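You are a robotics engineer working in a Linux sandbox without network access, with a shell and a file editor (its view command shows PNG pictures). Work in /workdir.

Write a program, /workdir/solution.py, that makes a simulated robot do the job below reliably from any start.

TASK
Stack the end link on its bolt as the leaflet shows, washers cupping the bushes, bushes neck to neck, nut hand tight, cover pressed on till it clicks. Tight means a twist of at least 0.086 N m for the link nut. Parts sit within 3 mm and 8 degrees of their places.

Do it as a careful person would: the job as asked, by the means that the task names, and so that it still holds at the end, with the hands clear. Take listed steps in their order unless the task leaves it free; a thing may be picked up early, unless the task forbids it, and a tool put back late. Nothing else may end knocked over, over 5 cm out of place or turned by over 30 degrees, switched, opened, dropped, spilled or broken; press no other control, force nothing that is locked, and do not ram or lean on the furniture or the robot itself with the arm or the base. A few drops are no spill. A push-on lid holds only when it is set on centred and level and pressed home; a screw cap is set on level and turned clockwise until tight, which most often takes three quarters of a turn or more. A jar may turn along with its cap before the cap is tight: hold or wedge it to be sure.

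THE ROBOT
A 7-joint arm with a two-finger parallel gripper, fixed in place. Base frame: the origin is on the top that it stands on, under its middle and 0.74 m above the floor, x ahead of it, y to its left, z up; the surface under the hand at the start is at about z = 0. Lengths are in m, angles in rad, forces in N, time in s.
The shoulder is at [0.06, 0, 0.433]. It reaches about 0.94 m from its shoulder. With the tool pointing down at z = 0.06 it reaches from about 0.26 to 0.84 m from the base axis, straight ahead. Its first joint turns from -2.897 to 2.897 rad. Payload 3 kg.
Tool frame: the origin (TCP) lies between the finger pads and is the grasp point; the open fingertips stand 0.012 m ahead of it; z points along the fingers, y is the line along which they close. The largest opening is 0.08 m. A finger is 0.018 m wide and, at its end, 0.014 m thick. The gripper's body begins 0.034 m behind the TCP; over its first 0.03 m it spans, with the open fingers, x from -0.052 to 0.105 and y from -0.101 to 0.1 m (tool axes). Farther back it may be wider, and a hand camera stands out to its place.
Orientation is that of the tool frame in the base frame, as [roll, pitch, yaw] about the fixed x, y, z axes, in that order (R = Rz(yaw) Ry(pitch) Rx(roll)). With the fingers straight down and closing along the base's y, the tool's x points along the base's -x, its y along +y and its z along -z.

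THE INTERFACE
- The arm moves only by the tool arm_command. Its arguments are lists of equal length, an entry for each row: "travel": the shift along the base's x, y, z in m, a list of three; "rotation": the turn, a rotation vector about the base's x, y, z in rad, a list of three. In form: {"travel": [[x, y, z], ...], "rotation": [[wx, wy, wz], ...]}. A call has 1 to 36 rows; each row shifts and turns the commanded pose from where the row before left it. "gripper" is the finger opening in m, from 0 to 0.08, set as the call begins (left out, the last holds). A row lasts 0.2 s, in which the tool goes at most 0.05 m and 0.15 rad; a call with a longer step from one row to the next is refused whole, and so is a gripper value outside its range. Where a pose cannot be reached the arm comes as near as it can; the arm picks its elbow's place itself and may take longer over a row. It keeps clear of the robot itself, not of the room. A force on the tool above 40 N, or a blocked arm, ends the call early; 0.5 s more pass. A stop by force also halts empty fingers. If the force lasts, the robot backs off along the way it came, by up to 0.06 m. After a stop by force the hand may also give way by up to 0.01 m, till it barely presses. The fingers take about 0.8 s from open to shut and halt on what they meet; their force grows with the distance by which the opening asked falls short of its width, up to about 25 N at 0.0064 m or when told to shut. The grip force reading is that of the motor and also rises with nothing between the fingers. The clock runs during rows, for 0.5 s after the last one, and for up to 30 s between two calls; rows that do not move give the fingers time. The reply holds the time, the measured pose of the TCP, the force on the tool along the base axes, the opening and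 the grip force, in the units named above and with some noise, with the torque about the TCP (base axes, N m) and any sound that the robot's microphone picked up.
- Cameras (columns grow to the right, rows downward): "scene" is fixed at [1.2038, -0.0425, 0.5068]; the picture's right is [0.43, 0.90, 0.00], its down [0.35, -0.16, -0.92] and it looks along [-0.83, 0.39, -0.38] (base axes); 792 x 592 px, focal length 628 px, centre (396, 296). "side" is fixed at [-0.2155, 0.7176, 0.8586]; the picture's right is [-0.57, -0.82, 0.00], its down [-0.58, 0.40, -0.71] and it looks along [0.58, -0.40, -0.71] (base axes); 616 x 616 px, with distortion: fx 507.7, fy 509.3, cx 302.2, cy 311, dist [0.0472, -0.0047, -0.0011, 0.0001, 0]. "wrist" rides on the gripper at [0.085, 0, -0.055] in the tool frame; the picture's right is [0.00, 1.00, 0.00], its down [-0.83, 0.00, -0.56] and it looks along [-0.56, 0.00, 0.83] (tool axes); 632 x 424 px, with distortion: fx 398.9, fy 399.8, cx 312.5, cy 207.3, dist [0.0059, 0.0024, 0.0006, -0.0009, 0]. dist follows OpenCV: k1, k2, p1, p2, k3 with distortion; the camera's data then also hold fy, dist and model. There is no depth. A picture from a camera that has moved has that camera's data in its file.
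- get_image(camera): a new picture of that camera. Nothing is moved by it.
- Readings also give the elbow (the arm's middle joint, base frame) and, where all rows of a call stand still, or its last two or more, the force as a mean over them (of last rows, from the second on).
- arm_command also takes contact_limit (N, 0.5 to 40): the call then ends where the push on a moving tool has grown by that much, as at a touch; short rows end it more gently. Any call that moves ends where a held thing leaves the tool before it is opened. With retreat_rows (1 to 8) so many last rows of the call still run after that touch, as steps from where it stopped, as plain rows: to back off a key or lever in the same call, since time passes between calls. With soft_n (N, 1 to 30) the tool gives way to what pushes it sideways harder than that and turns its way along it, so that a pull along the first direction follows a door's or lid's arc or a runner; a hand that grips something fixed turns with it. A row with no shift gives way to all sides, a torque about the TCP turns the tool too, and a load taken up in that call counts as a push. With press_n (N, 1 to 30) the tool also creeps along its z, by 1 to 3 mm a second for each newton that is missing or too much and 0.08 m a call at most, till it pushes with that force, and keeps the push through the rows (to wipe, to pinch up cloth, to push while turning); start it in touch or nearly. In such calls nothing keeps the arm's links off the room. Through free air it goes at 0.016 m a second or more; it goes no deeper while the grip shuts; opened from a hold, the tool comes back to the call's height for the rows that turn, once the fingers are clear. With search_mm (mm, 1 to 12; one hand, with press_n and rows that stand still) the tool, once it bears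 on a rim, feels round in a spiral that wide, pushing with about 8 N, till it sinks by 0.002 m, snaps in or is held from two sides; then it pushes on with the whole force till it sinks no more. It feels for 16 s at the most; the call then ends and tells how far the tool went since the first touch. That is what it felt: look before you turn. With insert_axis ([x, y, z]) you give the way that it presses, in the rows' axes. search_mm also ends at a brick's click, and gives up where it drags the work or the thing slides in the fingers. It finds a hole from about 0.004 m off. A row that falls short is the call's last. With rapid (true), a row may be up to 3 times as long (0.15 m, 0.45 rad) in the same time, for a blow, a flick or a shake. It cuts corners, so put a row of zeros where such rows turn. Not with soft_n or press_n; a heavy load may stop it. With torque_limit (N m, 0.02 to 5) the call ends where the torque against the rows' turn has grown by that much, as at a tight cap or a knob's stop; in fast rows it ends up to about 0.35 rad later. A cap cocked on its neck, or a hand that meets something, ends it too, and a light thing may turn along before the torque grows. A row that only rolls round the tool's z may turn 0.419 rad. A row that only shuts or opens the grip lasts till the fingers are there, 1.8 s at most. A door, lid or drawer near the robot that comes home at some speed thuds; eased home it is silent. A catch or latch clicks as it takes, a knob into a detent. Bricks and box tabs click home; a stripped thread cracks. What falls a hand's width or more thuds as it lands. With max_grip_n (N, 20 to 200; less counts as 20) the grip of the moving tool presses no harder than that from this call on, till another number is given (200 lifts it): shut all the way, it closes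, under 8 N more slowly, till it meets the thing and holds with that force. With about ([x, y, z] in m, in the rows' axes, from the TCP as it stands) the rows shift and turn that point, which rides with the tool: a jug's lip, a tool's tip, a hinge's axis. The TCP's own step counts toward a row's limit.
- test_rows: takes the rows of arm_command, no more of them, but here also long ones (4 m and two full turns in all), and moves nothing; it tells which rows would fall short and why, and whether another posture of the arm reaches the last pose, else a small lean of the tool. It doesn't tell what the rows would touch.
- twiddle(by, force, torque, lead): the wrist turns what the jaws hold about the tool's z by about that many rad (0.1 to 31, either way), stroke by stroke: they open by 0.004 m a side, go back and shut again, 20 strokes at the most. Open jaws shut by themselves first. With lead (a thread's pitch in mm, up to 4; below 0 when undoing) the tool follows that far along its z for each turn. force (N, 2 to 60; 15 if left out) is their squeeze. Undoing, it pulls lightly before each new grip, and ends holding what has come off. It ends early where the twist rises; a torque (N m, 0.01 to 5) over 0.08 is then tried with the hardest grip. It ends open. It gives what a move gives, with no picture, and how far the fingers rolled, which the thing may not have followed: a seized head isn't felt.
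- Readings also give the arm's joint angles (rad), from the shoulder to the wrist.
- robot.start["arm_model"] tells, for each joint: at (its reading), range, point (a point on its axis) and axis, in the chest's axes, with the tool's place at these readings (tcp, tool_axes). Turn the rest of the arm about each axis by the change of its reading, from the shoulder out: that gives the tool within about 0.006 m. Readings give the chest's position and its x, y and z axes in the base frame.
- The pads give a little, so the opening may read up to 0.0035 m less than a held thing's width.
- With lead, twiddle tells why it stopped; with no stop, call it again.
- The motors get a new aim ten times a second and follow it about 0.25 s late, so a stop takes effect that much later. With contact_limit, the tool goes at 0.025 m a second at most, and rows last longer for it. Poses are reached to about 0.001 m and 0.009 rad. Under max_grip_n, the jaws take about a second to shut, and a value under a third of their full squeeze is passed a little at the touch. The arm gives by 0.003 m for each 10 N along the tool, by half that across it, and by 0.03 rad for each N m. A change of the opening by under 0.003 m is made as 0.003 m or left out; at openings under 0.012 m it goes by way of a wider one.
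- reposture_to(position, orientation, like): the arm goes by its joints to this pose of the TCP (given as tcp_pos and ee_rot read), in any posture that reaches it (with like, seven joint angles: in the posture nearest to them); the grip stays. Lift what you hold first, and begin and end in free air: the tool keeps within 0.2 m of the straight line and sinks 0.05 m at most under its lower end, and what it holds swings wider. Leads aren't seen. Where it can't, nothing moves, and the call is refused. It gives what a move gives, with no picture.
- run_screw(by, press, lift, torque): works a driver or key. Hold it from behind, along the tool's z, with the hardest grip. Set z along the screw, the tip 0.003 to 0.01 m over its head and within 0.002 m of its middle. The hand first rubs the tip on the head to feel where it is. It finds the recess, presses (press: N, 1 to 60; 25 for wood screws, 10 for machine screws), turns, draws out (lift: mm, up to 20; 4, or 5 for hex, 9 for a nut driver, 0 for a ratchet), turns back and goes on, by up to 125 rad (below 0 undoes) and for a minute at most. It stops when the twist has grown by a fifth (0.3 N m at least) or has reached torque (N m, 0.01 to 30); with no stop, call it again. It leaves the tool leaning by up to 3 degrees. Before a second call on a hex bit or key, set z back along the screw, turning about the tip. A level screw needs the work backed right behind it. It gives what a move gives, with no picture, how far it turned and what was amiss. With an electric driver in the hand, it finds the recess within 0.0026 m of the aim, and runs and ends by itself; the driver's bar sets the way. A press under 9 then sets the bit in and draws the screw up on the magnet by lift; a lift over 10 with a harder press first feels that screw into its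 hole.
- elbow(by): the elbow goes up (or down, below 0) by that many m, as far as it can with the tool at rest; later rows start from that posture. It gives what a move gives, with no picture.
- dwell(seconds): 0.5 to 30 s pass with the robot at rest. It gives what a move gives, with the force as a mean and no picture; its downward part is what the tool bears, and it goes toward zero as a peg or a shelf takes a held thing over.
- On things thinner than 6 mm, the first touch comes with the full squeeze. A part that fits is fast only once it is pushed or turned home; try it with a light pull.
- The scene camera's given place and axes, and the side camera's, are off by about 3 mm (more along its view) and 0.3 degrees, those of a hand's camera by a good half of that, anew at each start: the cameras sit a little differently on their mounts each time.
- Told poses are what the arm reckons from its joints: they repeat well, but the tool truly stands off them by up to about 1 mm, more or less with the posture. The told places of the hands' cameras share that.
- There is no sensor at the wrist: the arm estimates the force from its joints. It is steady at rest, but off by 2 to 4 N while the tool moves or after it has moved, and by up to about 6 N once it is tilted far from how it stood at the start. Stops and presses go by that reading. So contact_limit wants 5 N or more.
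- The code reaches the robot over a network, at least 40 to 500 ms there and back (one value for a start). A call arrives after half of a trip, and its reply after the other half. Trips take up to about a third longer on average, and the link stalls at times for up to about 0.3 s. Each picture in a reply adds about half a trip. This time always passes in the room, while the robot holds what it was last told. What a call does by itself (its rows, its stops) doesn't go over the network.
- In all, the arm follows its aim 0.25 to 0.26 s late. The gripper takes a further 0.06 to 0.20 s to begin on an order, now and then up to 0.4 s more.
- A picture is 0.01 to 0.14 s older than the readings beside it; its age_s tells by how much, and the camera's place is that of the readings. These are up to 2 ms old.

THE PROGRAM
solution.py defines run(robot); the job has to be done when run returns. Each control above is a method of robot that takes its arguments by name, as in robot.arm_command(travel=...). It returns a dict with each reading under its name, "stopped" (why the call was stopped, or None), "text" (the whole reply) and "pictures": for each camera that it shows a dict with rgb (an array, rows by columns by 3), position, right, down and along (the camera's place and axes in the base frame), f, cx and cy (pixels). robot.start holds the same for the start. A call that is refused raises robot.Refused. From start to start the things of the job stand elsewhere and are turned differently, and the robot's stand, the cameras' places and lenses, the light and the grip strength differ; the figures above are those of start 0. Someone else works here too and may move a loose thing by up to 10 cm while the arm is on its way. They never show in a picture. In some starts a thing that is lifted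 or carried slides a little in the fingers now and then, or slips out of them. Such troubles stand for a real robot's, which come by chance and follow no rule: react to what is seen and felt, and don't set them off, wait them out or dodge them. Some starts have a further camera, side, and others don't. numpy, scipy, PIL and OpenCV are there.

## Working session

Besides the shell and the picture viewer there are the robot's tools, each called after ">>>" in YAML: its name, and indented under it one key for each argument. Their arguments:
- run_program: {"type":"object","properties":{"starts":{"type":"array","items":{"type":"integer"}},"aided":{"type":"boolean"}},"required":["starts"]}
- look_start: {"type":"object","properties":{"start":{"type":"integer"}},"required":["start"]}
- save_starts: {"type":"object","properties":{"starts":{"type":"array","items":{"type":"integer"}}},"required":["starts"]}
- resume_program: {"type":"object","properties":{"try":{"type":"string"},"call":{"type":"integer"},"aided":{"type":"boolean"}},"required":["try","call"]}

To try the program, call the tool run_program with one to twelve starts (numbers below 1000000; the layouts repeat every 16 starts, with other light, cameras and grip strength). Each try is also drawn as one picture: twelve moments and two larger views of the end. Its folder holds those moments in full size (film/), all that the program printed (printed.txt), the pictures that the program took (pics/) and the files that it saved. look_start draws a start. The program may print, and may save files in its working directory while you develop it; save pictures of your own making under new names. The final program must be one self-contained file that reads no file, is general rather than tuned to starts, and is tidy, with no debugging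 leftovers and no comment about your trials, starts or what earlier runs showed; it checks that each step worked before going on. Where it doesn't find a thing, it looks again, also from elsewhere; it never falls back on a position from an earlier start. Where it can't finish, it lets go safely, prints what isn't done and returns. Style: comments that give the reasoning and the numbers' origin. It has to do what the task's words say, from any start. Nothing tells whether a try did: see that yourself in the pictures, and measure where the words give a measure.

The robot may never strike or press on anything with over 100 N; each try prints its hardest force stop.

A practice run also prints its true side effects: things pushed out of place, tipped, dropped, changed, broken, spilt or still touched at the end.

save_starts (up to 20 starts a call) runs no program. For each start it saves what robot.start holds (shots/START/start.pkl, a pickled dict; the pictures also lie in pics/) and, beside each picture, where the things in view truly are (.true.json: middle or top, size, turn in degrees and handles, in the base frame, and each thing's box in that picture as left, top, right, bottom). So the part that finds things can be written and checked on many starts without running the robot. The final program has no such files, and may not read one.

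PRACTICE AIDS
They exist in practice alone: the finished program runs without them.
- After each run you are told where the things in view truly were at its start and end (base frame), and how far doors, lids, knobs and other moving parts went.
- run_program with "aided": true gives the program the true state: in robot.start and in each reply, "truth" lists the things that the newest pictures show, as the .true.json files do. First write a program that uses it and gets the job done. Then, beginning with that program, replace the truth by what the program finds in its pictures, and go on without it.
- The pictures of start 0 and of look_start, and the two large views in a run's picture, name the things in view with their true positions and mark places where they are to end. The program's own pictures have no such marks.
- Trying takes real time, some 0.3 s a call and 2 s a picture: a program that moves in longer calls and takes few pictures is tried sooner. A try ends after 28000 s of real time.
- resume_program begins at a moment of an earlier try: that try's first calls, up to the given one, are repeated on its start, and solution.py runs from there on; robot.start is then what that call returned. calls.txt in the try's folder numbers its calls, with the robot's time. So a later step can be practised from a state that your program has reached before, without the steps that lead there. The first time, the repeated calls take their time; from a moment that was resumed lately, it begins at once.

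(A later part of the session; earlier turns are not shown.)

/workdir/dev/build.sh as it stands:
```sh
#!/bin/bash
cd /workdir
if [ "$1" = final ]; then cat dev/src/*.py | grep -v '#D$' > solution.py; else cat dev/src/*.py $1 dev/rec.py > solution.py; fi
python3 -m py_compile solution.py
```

```bash
cd /workdir; dev/build.sh; cat dev/rec.py; cat dev/off.py; cat dev/lg.py; cat dev/sh.py; cat dev/hook_drop.py; cat dev/hook_recover.py
```

```text
# ---- development only: record pictures
import pickle
SHOTS = []
_look = Arm.look
def _rec_look(self, covers=None):
    v = _look(self, covers)
    import sys
    SHOTS.append(dict(pic=dict(rgb=cv2.imencode('.png', v.rgb)[1], position=v.told_eye, right=v.told_axes[0], down=v.told_axes[1], along=v.told_axes[2], f=v.matrix[0,0], fy=v.matrix[1,1], cx=v.matrix[0,2], cy=v.matrix[1,2], dist=v.dist),
        tcp=self.position, axes=self.axes, op=self.opening, q=self.reply['joint angles'], mount=self.mount, wood=self.wood, covers=covers, time=self.reply['time'], truth=self.reply.get('truth'), tag=sys._getframe(1).f_code.co_name, note=dict(NOTE)))
    return v
NOTE = {}
Arm.look = _rec_look
_run = run
def run(robot):
    try:
        _run(robot)
    finally:
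        pickle.dump(SHOTS, open('shots.pkl', 'wb'))
np.set_printoptions(precision=3, suppress=True, linewidth=250)
_LOG = open('log.txt', 'w')
def log(*a):
    print('[%d]' % len(SHOTS), *[np.round(x, 2 if np.abs(x).max() > 0.9 else 3) if isinstance(x, np.ndarray) else str(x).replace('\n', ' | ') for x in a], file=_LOG, flush=True)
import sys,time,glob,pickle; sys.path.insert(0,'/workdir/dev'); from tru import *; from mos import mosaic
for _f in sorted(glob.glob('/workdir/dev/src/*.py')): exec(compile(open(_f).read(),_f,'exec'))
np.set_printoptions(precision=3,suppress=True,linewidth=200)
def view_of(s,wood=None,mount=None):
    p=dict(s['pic']); p['rgb']=cv2.imdecode(p['rgb'],1)
    cov=s['covers'] if s['covers'] is not None else finger_corners(s['op'])
    v=View(p,[s['tcp']+c@s['axes'].T for c in cov]); v.correct(s['mount'] if mount is None else mount)
    w=s['wood'] if wood is None else wood
    if w is not None: v.classify(w)
    v.s=s; return v
def bgr(v): return np.ascontiguousarray(v.rgb[...,::-1])
def load(run): return pickle.load(open(glob.glob(f'/workdir/runs/{run}')[0]+'/shots.pkl','rb'))
def crop(v,p,half=40,k=4,pts=(),cols=((0,0,255),(0,255,0),(255,0,255))):
    c=np.round(v.project(p)).astype(int); im=cv2.copyMakeBorder(bgr(v),300,300,300,300,0); c=np.clip(c,-200,[830,620])
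    im=cv2.resize(im[c[1]+300-half:c[1]+300+half,c[0]+300-half:c[0]+300+half],None,fx=k,fy=k,interpolation=cv2.INTER_CUBIC)
    for P,col in zip(pts,cols):
        for q in P: cv2.circle(im,tuple(np.round(((q-c+half+0.5)*k-0.5)).astype(int).tolist()),1,col,-1)
    return im
LEAF={0:[(.343,.54,-1),(.734,.586,-12)],2:[(.738,-.106,-135),(.425,-.338,-130)],3:[(.387,.029,0),(.737,.054,1)],4:[(.847,.012,-131),(.558,-.286,-131)],5:[(.329,.51,1),(.815,.428,2)],7:[(.74,-.102,-137),(.467,-.376,-140)],8:[(.483,-.588,180),(.077,-.574,143)],9:[(.39,.491,-1),(.833,.497,10)],10:[(.323,.507,-5),(.814,.507,-26)],11:[(.778,.083,-126),(.494,-.28,-157)],13:[(.187,.6,2),(.63,.603,2)]}
def log(*a): pass
import sys,re,glob
def nums(s): return [float(x) for x in re.findall(r'-?\d+\.?\d*',s)]
for pat in sys.argv[1:]:
  for d in sorted(glob.glob('/workdir/runs/'+pat)):
    print('==',d.split('/')[-1]); part=''; prev=None
    for l in open(d+'/log.txt'):
        l=re.sub(r' +',' ',l.strip()); w=l.split(' '); k=w[1]; show=True
        if k=='plan': part=w[2]; show=float(re.search(r'gap (-?\d+)',l)[1])<4 or abs(float(re.search(r'lean (\S+)',l)[1]))>0.5; l=l[:l.rindex('[')]
        elif k=='look': n=nums(l); show=n[-1]<1.15 or n[-2]<0.5 or max(map(abs,n[5:8]))>(5 if n[1]==1 else 2.2) or abs(n[10])<1
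        elif k in('replan','calibration','survey','twiddle') or k in ('washer','bush','nut','cover','spacer'): show=k=='replan' and float(w[-1])<3
        elif k=='gripped': show=False if abs(float(w[2])-dict(washer=.0305,bush=.0292,spacer=.019,nut=.0164,cover=.025)[part])<0.001 else True
        elif k=='hold': n=nums(l); show=max(map(abs,n[4:7]))>1.2 or abs(n[8])>0.06
        elif k=='tip': show=nums(l)[3]>-10 and not(part=='nut' and -2.5<nums(l)[3]<-0.8) and not(part=='cover' and nums(l)[3]<-5)
        elif k=='on': n=nums(l); show=n[5]<0.9 or abs(n[1])>2.5 and w[3]!='nut'
        elif k=='reply': show=not(' thud None' in l and 'slide' and nums(l)[4]<160) and not('changed by as much' in l and part in('nut','cover') and nums(l)[4]>170); l=l.replace('stopped in row','row').replace('; the commanded pose is now the measured one','').replace('the force on the tool changed by as much as was asked; the commanded pose now lies on the ro','TOUCH')
        elif k=='line': show=max(map(abs,nums(l)[1:3]))>1 and nums(l)[3]>0.6
        elif k=='press': show=False; last=l
        if k=='search' or k=='reply' and ('twist at the wrist rose' in l or 'snap None' in l or 'it sank and' in l or 'TOUCH' in l and 175<nums(l)[4]<200) or k=='reply' and ' thud None' in l or 'by the hook' in l or k=='gone': show=False
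        if k=='look' and abs(n[10])<1 and n[1]!=2 and n[-1]>1.15: show=False
        if show and (k,l[-60:-8])!=prev: print(' ',part[:1],re.sub(r'\[ ','[',l)[:150])
        if show: prev=(k,l[-60:-8])
exec(open('/workdir/dev/off.py').read())
S=load(sys.argv[1]); ims=[]
for i in map(int,sys.argv[2:]):
    im=cv2.resize(bgr(view_of(S[i])),None,fx=.66,fy=.66,interpolation=cv2.INTER_AREA); cv2.putText(im,'%d %s'%(i,S[i]['tag']),(4,14),0,.5,(0,255,255)); ims.append(im)
ims+= [ims[0]*0]*(-len(ims)%3)
cv2.imwrite('/workdir/dev/o.png',np.vstack([np.hstack(ims[k:k+3]) for k in range(0,len(ims),3)]))


# ---- development only: drop each part once on its way, and probe the nut's torque
_take, _add, _tighten = Job.take, Job.add, Job.tighten
DROPS = [0]
DROP_SHAPES = (WASHER, BUSH, SPACER, NUT, COVER)
def _add2(self, shape, way, seat):
    DROPS[0] = int(shape in DROP_SHAPES)
    _add(self, shape, way, seat)
_withdraw = Job.withdraw
def _withdraw2(self):
    if self.hold and DROPS[0] and self.route:
        DROPS[0] -= 1
        arm, route = self.arm, self.route
        rng = np.random.default_rng(int(arm.reply['time'] * 10))
        k = int(rng.integers(3, 11))
        arm.go(*route.poses[-1], step=0.005)
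        arm.follow(route.poses[:k - 1:-1])
        axes = arm.aim[1]
        arm.go(arm.aim[0], turn(axes[:, 1] * rng.uniform(-0.3, 0.3) + axes[:, 0] * rng.uniform(-0.2, 0.2)) @ axes)
        arm.go(route.poses[k - 1][0], axes, gripper=0.05)
        log("DROP", arm.position)
        arm.stand(4, gripper=0.0)
        self.check(True, "by the hook")
    _withdraw(self)
def _tighten2(self, seat, foot):
    _tighten(self, seat, foot)
    if not PROBE: return
    arm = self.arm
    arm.settle(at_height(self.bench.bolt, seat + NUT_GRIP))
    arm.stand(6, gripper=0.0)
    a0, out = arm.axes, []
    for k in range(14):
        arm.go(arm.aim[0], turn(-0.02 * UP) @ arm.aim[1]); arm.stand(2)
        out.append((round(spin_between(a0, arm.axes)[2], 3), arm.reply['torque'][2], arm.opening))
        if abs(out[-1][1] - out[0][1]) > 0.22: break
    log("PROBE", [tuple(map(float, o)) for o in out])
    arm.stand(3, gripper=0.03); arm.go(at_height(arm.aim[0], 0.23))
PROBE = False
Job.add, Job.withdraw, Job.tighten = _add2, _withdraw2, _tighten2


# ---- development only: drop parts again and again, and get each back over the bolt
class Back(Exception): pass
DROPS, KNOWN = [0], []
_withdraw, _choose = Job.withdraw, Bench.choose
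def _withdraw2(self):
    if self.hold and DROPS[0] and self.route:
        DROPS[0] -= 1
        arm, route = self.arm, self.route
        rng = np.random.default_rng(int(arm.reply['time'] * 10))
        k = int(rng.integers(2, 8))
        arm.go(*route.poses[-1], step=0.005)
        arm.follow(route.poses[:k - 1:-1])
        axes = arm.aim[1]
        arm.go(arm.aim[0], turn(axes[:, 1] * rng.uniform(-0.2, 0.2) + axes[:, 0] * rng.uniform(-0.1, 0.1)) @ axes)
        arm.go(route.poses[k - 1][0], axes, gripper=0.05)
        log("DROP", self.hold.shape.name, arm.position, "%.3f" % np.linalg.norm((arm.position - self.bench.bolt)[:2]), arm.reply['time'])
        KNOWN[:] = self.bench.parts
        arm.stand(4, gripper=0.0)
        self.check(True, "by the hook")
    _withdraw(self)
def _choose2(self, shape, way):
    parts = self.parts
    if not DROPS[0]:
        self.parts = [p for p in parts if p not in KNOWN]
    try: return _choose(self, shape, way)
    finally: self.parts = parts
def _back(self, seat):
    log("RECOVERED", self.hold.shape.name, "level %.2f" % self.hold.level, self.arm.reply['time'])
    raise Back()
Job.withdraw, Bench.choose = _withdraw2, _choose2
Job.slide_on = Job.start_nut = Job.set_cover = _back
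def run(robot):
    job = Job(robot); job.set_up()
    rng = np.random.default_rng(int(job.arm.reply['time'] * 100))
    order = [STACK[k] for k in np.r_[rng.permutation([1, 2, 3, 4, 5, 9, 10]), rng.permutation([1, 2, 3, 4, 5, 9, 10])]]
    for shape, way, seat in order:
        if job.arm.reply['time'] > 1900: break
        if shape not in job.bench.wanted: continue
        DROPS[0] = 1
        try:
            job.add(shape, way, seat)
            log("ONBOLT", shape.name)
        except Back:
            try:
                job.put_down(); job.look_for(shape)
            except (Setback, robot.Refused) as e: log("SETBACK after", e)
        except Setback as e:
            log("FAILED", shape.name, e, job.arm.reply['time']); job.bench.wanted.remove(shape)
    job.leave()
```

>>> run_program:
  starts: [114,117,118,119,124,125,126,127]

```text
start 114: the program ran to its end; ended at 989 s after 516 calls; force stops 0; side effects: none; picture: runs/016_start114/film.png
truly, at the start (base frame, m): cup washer middle [0.522, 0.387, 0.033], turned -132.0 degrees; link bush middle [0.515, 0.183, 0.01], turned 74.0 degrees; link bush middle [0.336, -0.155, 0.01], turned -114.0 degrees; cup washer middle [0.569, 0.345, 0.029], turned -132.0 degrees; link spacer middle [0.452, -0.073, 0.025], turned 40.0 degrees; cup washer middle [0.51, 0.278, 0.033], turned -132.0 degrees; link bush middle [0.468, -0.135, 0.01], turned -179.0 degrees; link bush middle [0.362, -0.06, 0.01], turned -156.0 degrees; cup washer middle [0.462, 0.32, 0.029], turned -132.0 degrees; link nut middle [0.407, 0.157, 0.006], turned 47.0 degrees; nut cover middle [0.254, -0.158, 0.009], turned 160.0 degrees; leaflet middle [0.738, -0.106, 0.133], turned -135.0 degrees; side view leaflet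 middle [0.425, -0.338, 0.133], turned -130.0 degrees
truly, at the end (base frame, m): cup washer middle [0.452, 0.042, 0.129], turned -166.0 degrees; link bush middle [0.452, 0.043, 0.045], turned 57.0 degrees; link bush middle [0.453, 0.043, 0.156], turned -79.0 degrees; cup washer middle [0.453, 0.043, 0.165], turned -159.0 degrees; link spacer middle [0.453, 0.043, 0.101], turned 57.0 degrees; cup washer middle [0.453, 0.043, 0.037], turned -159.0 degrees; link bush middle [0.452, 0.042, 0.137], turned -156.0 degrees; link bush middle [0.452, 0.042, 0.064], turned -138.0 degrees; cup washer middle [0.452, 0.042, 0.073], turned -142.0 degrees; link nut middle [0.453, 0.042, 0.173], turned -5.0 degrees; nut cover middle [0.453, 0.042, 0.178], turned -154.0 degrees; leaflet middle [0.738, -0.106, 0.133], turned -135.0 degrees
Done: the link is stacked, the nut is tight and the cover has clicked.

start 117: the program ran to its end; ended at 1209 s after 601 calls; force stops 0; side effects: none; picture: runs/016_start117/film.png
truly, at the start (base frame, m): cup washer middle [0.22, 0.296, 0.033], turned -28.0 degrees; link bush middle [0.477, 0.133, 0.01], turned 127.0 degrees; link bush middle [0.698, 0.192, 0.01], turned 14.0 degrees; cup washer middle [0.249, 0.352, 0.029], turned -28.0 degrees; link spacer middle [0.593, 0.152, 0.025], turned 84.0 degrees; cup washer middle [0.329, 0.311, 0.033], turned -28.0 degrees; link bush middle [0.508, 0.19, 0.01], turned 72.0 degrees; link bush middle [0.626, 0.338, 0.01], turned -19.0 degrees; cup washer middle [0.299, 0.254, 0.029], turned -28.0 degrees; link nut middle [0.656, 0.467, 0.006], turned -32.0 degrees; nut cover middle [0.807, 0.168, 0.009], turned 116.0 degrees; leaflet middle [0.329, 0.51, 0.133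], turned 1.0 degrees
truly, at the end (base frame, m): cup washer middle [0.501, 0.24, 0.129], turned -65.0 degrees; link bush middle [0.5, 0.239, 0.137], turned 140.0 degrees; link bush middle [0.5, 0.241, 0.156], turned 29.0 degrees; cup washer middle [0.5, 0.241, 0.165], turned -61.0 degrees; link spacer middle [0.5, 0.241, 0.101], turned 97.0 degrees; cup washer middle [0.5, 0.239, 0.037], turned -46.0 degrees; link bush middle [0.5, 0.24, 0.045], turned 79.0 degrees; link bush middle [0.5, 0.24, 0.064], turned -22.0 degrees; cup washer middle [0.501, 0.24, 0.073], turned -54.0 degrees; link nut middle [0.5, 0.24, 0.173], turned -167.0 degrees; nut cover middle [0.5, 0.24, 0.179], turned 123.0 degrees; leaflet middle [0.327, 0.511, 0.133], turned 1.0 degrees; washer board middle [0.274, 0.303, 0.018], turned -28.0 degrees
Done: the link is stacked, the nut is tight and the cover has clicked.

start 118: the program ran to its end; ended at 1057 s after 533 calls; force stops 0; side effects: none; picture: runs/016_start118/film.png
truly, at the start (base frame, m): cup washer middle [0.669, -0.102, 0.033], turned 153.0 degrees; link bush middle [0.424, -0.343, 0.01], turned 155.0 degrees; link bush middle [0.318, -0.184, 0.01], turned -153.0 degrees; cup washer middle [0.64, -0.159, 0.029], turned 153.0 degrees; link spacer middle [0.253, -0.339, 0.025], turned 37.0 degrees; cup washer middle [0.56, -0.118, 0.033], turned 153.0 degrees; link bush middle [0.504, -0.3, 0.01], turned 63.0 degrees; link bush middle [0.277, -0.275, 0.01], turned -149.0 degrees; cup washer middle [0.589, -0.061, 0.029], turned 153.0 degrees; link nut middle [0.179, -0.243, 0.006], turned 154.0 degrees; nut cover middle [0.316, -0.356, 0.009], turned 180.0 degrees
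truly, at the end (base frame, m): 
Not done, because the bush can't be reached. Still to go on the bolt: bush, bush, washer, nut, cover

start 119: the program ran to its end; ended at 1122 s after 538 calls; force stops 0; side effects: none; picture: runs/016_start119/film.png
truly, at the start (base frame, m): cup washer middle [0.622, 0.28, 0.033], turned -140.0 degrees; link bush middle [0.276, -0.054, 0.01], turned -169.0 degrees; link bush middle [0.273, -0.132, 0.01], turned -135.0 degrees; cup washer middle [0.663, 0.231, 0.029], turned -140.0 degrees; link spacer middle [0.455, -0.076, 0.025], turned -59.0 degrees; cup washer middle [0.594, 0.173, 0.033], turned -140.0 degrees; link bush middle [0.36, 0.128, 0.01], turned 40.0 degrees; link bush middle [0.308, 0.065, 0.01], turned -161.0 degrees; cup washer middle [0.552, 0.223, 0.029], turned -140.0 degrees; link nut middle [0.237, -0.191, 0.006], turned 112.0 degrees; nut cover middle [0.44, 0.094, 0.009], turned -34.0 degrees
truly, at the end (base frame, m): cup washer middle [0.453, 0.043, 0.129], turned -162.0 degrees; link bush middle [0.453, 0.043, 0.137], turned -145.0 degrees; link bush middle [0.453, 0.042, 0.156], turned -97.0 degrees; cup washer middle [0.453, 0.043, 0.165], turned -156.0 degrees; link spacer middle [0.453, 0.043, 0.101], turned -42.0 degrees; cup washer middle [0.452, 0.042, 0.037], turned -152.0 degrees; link bush middle [0.453, 0.042, 0.045], turned 19.0 degrees; link bush middle [0.452, 0.043, 0.064], turned -168.0 degrees; cup washer middle [0.452, 0.043, 0.073], turned -162.0 degrees; link nut middle [0.453, 0.042, 0.173], turned 141.0 degrees; nut cover middle [0.453, 0.042, 0.178], turned -42.0 degrees; leaflet middle [0.74, -0.102, 0.133], turned -137.0 degrees; washer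 board middle [0.608, 0.227, 0.018], turned -140.0 degrees
Done: the link is stacked, the nut is tight and the cover has clicked.

start 124: the program ran to its end; ended at 977 s after 530 calls; force stops 0; side effects: none; picture: runs/016_start124/film.png
truly, at the start (base frame, m): cup washer middle [0.775, 0.298, 0.033], turned -117.0 degrees; link bush middle [0.309, 0.167, 0.01], turned 126.0 degrees; link bush middle [0.306, -0.042, 0.01], turned -165.0 degrees; cup washer middle [0.832, 0.269, 0.029], turned -117.0 degrees; link spacer middle [0.358, -0.091, 0.025], turned 57.0 degrees; cup washer middle [0.791, 0.189, 0.033], turned -117.0 degrees; link bush middle [0.458, -0.14, 0.01], turned -78.0 degrees; link bush middle [0.441, 0.008, 0.01], turned -109.0 degrees; cup washer middle [0.734, 0.218, 0.029], turned -117.0 degrees; link nut middle [0.297, -0.179, 0.006], turned -29.0 degrees; nut cover middle [0.395, 0.098, 0.009], turned 14.0 degrees; side view leaflet middle [0.513, -0.309, 0.133], turned -142.0 degrees
truly, at the end (base frame, m): cup washer middle [0.523, 0.113, 0.129], turned -115.0 degrees; link bush middle [0.524, 0.113, 0.045], turned 103.0 degrees; link bush middle [0.524, 0.113, 0.156], turned -141.0 degrees; cup washer middle [0.523, 0.113, 0.165], turned -118.0 degrees; link spacer middle [0.523, 0.113, 0.101], turned 87.0 degrees; cup washer middle [0.523, 0.114, 0.037], turned -118.0 degrees; link bush middle [0.523, 0.113, 0.137], turned -45.0 degrees; link bush middle [0.523, 0.113, 0.064], turned -98.0 degrees; cup washer middle [0.523, 0.114, 0.073], turned -133.0 degrees; link nut middle [0.523, 0.113, 0.173], turned 29.0 degrees; nut cover middle [0.523, 0.113, 0.178], turned 12.0 degrees; leaflet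 middle [0.818, -0.019, 0.133], turned -135.0 degrees
Done: the link is stacked, the nut is tight and the cover has clicked.

start 125: the program ran to its end; ended at 1011 s after 529 calls; force stops 0; side effects: none; picture: runs/016_start125/film.png
truly, at the start (base frame, m): cup washer middle [0.045, 0.324, 0.033], turned -24.0 degrees; link bush middle [0.475, 0.22, 0.01], turned -32.0 degrees; link bush middle [0.579, 0.207, 0.01], turned 11.0 degrees; cup washer middle [0.071, 0.382, 0.029], turned -24.0 degrees; link spacer middle [0.457, 0.36, 0.025], turned -88.0 degrees; cup washer middle [0.153, 0.345, 0.033], turned -24.0 degrees; link bush middle [0.632, 0.42, 0.01], turned -113.0 degrees; link bush middle [0.429, 0.312, 0.01], turned 2.0 degrees; cup washer middle [0.127, 0.287, 0.029], turned -24.0 degrees; link nut middle [0.589, 0.371, 0.006], turned -87.0 degrees; nut cover middle [0.669, 0.36, 0.009], turned 114.0 degrees
truly, at the end (base frame, m): cup washer middle [0.351, 0.29, 0.129], turned -72.0 degrees; link bush middle [0.35, 0.29, 0.045], turned -15.0 degrees; link bush middle [0.35, 0.29, 0.156], turned 34.0 degrees; cup washer middle [0.35, 0.29, 0.165], turned -69.0 degrees; link spacer middle [0.351, 0.289, 0.101], turned -86.0 degrees; cup washer middle [0.349, 0.29, 0.037], turned -55.0 degrees; link bush middle [0.35, 0.29, 0.137], turned -104.0 degrees; link bush middle [0.35, 0.29, 0.064], turned 8.0 degrees; cup washer middle [0.35, 0.291, 0.073], turned -66.0 degrees; link nut middle [0.35, 0.29, 0.173], turned -62.0 degrees; nut cover middle [0.35, 0.29, 0.178], turned 129.0 degrees; washer board middle [0.099, 0.334, 0.018], turned -24.0 degrees; leaflet middle [0.187, 0.6, 0.133], turned 2.0 degrees
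Done: the link is stacked, the nut is tight and the cover has clicked.

start 126: the program ran to its end; ended at 987 s after 567 calls; force stops 0; side effects: none; picture: runs/016_start126/film.png
truly, at the start (base frame, m): cup washer middle [0.054, 0.318, 0.033], turned -3.0 degrees; link bush middle [0.505, 0.352, 0.01], turned -49.0 degrees; link bush middle [0.644, 0.297, 0.01], turned -3.0 degrees; cup washer middle [0.058, 0.382, 0.029], turned -3.0 degrees; link spacer middle [0.331, 0.236, 0.025], turned -93.0 degrees; cup washer middle [0.148, 0.377, 0.033], turned -3.0 degrees; link bush middle [0.747, 0.305, 0.01], turned 79.0 degrees; link bush middle [0.412, 0.356, 0.01], turned -13.0 degrees; cup washer middle [0.144, 0.313, 0.029], turned -3.0 degrees; link nut middle [0.606, 0.398, 0.006], turned -8.0 degrees; nut cover middle [0.321, 0.397, 0.009], turned 171.0 degrees
truly, at the end (base frame, m): cup washer middle [0.054, 0.318, 0.033], turned -3.0 degrees; link bush middle [0.35, 0.29, 0.046], turned -40.0 degrees; link bush middle [0.644, 0.297, 0.01], turned -3.0 degrees; cup washer middle [0.058, 0.382, 0.029], turned -3.0 degrees; link spacer middle [0.331, 0.236, 0.025], turned -93.0 degrees; cup washer middle [0.35, 0.29, 0.037], turned -34.0 degrees; link bush middle [0.747, 0.305, 0.01], turned 79.0 degrees; link bush middle [0.35, 0.29, 0.065], turned -7.0 degrees; cup washer middle [0.35, 0.29, 0.073], turned -33.0 degrees; link nut middle [0.606, 0.398, 0.006], turned -8.0 degrees; nut cover middle [0.321, 0.397, 0.009], turned 171.0 degrees; washer board middle [0.101, 0.348, 0.018], turned -3.0 degrees; leaflet middle [0.149, 0.572, 0.133], turned 5.0 degrees
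Not done, because no spacer is where one was seen. Still to go on the bolt: spacer, washer, bush, bush, washer, nut, cover

start 127: the program ran to its end; ended at 2353 s after 1324 calls; force stops 53, the hardest at 65 N; side effects: none; picture: runs/016_start127/film.png
truly, at the start (base frame, m): 
truly, at the end (base frame, m): cup washer middle [0.29, 0.45, 0.128], turned -94.0 degrees; link bush middle [0.29, 0.45, 0.137], turned -67.0 degrees; link bush middle [0.289, 0.449, 0.156], turned 153.0 degrees; cup washer middle [0.29, 0.449, 0.165], turned 127.0 degrees; link spacer middle [0.29, 0.45, 0.101], turned -19.0 degrees; cup washer middle [0.29, 0.45, 0.037], turned -99.0 degrees; link bush middle [0.29, 0.45, 0.045], turned 16.0 degrees; link bush middle [0.29, 0.45, 0.064], turned -72.0 degrees; cup washer middle [0.29, 0.45, 0.073], turned -117.0 degrees; link nut middle [0.29, 0.45, 0.178], turned -64.0 degrees; nut cover middle [0.339, 0.108, 0.009], turned -14.0 degrees
Not done, because no nut was found. Still to go on the bolt: nut, cover
```

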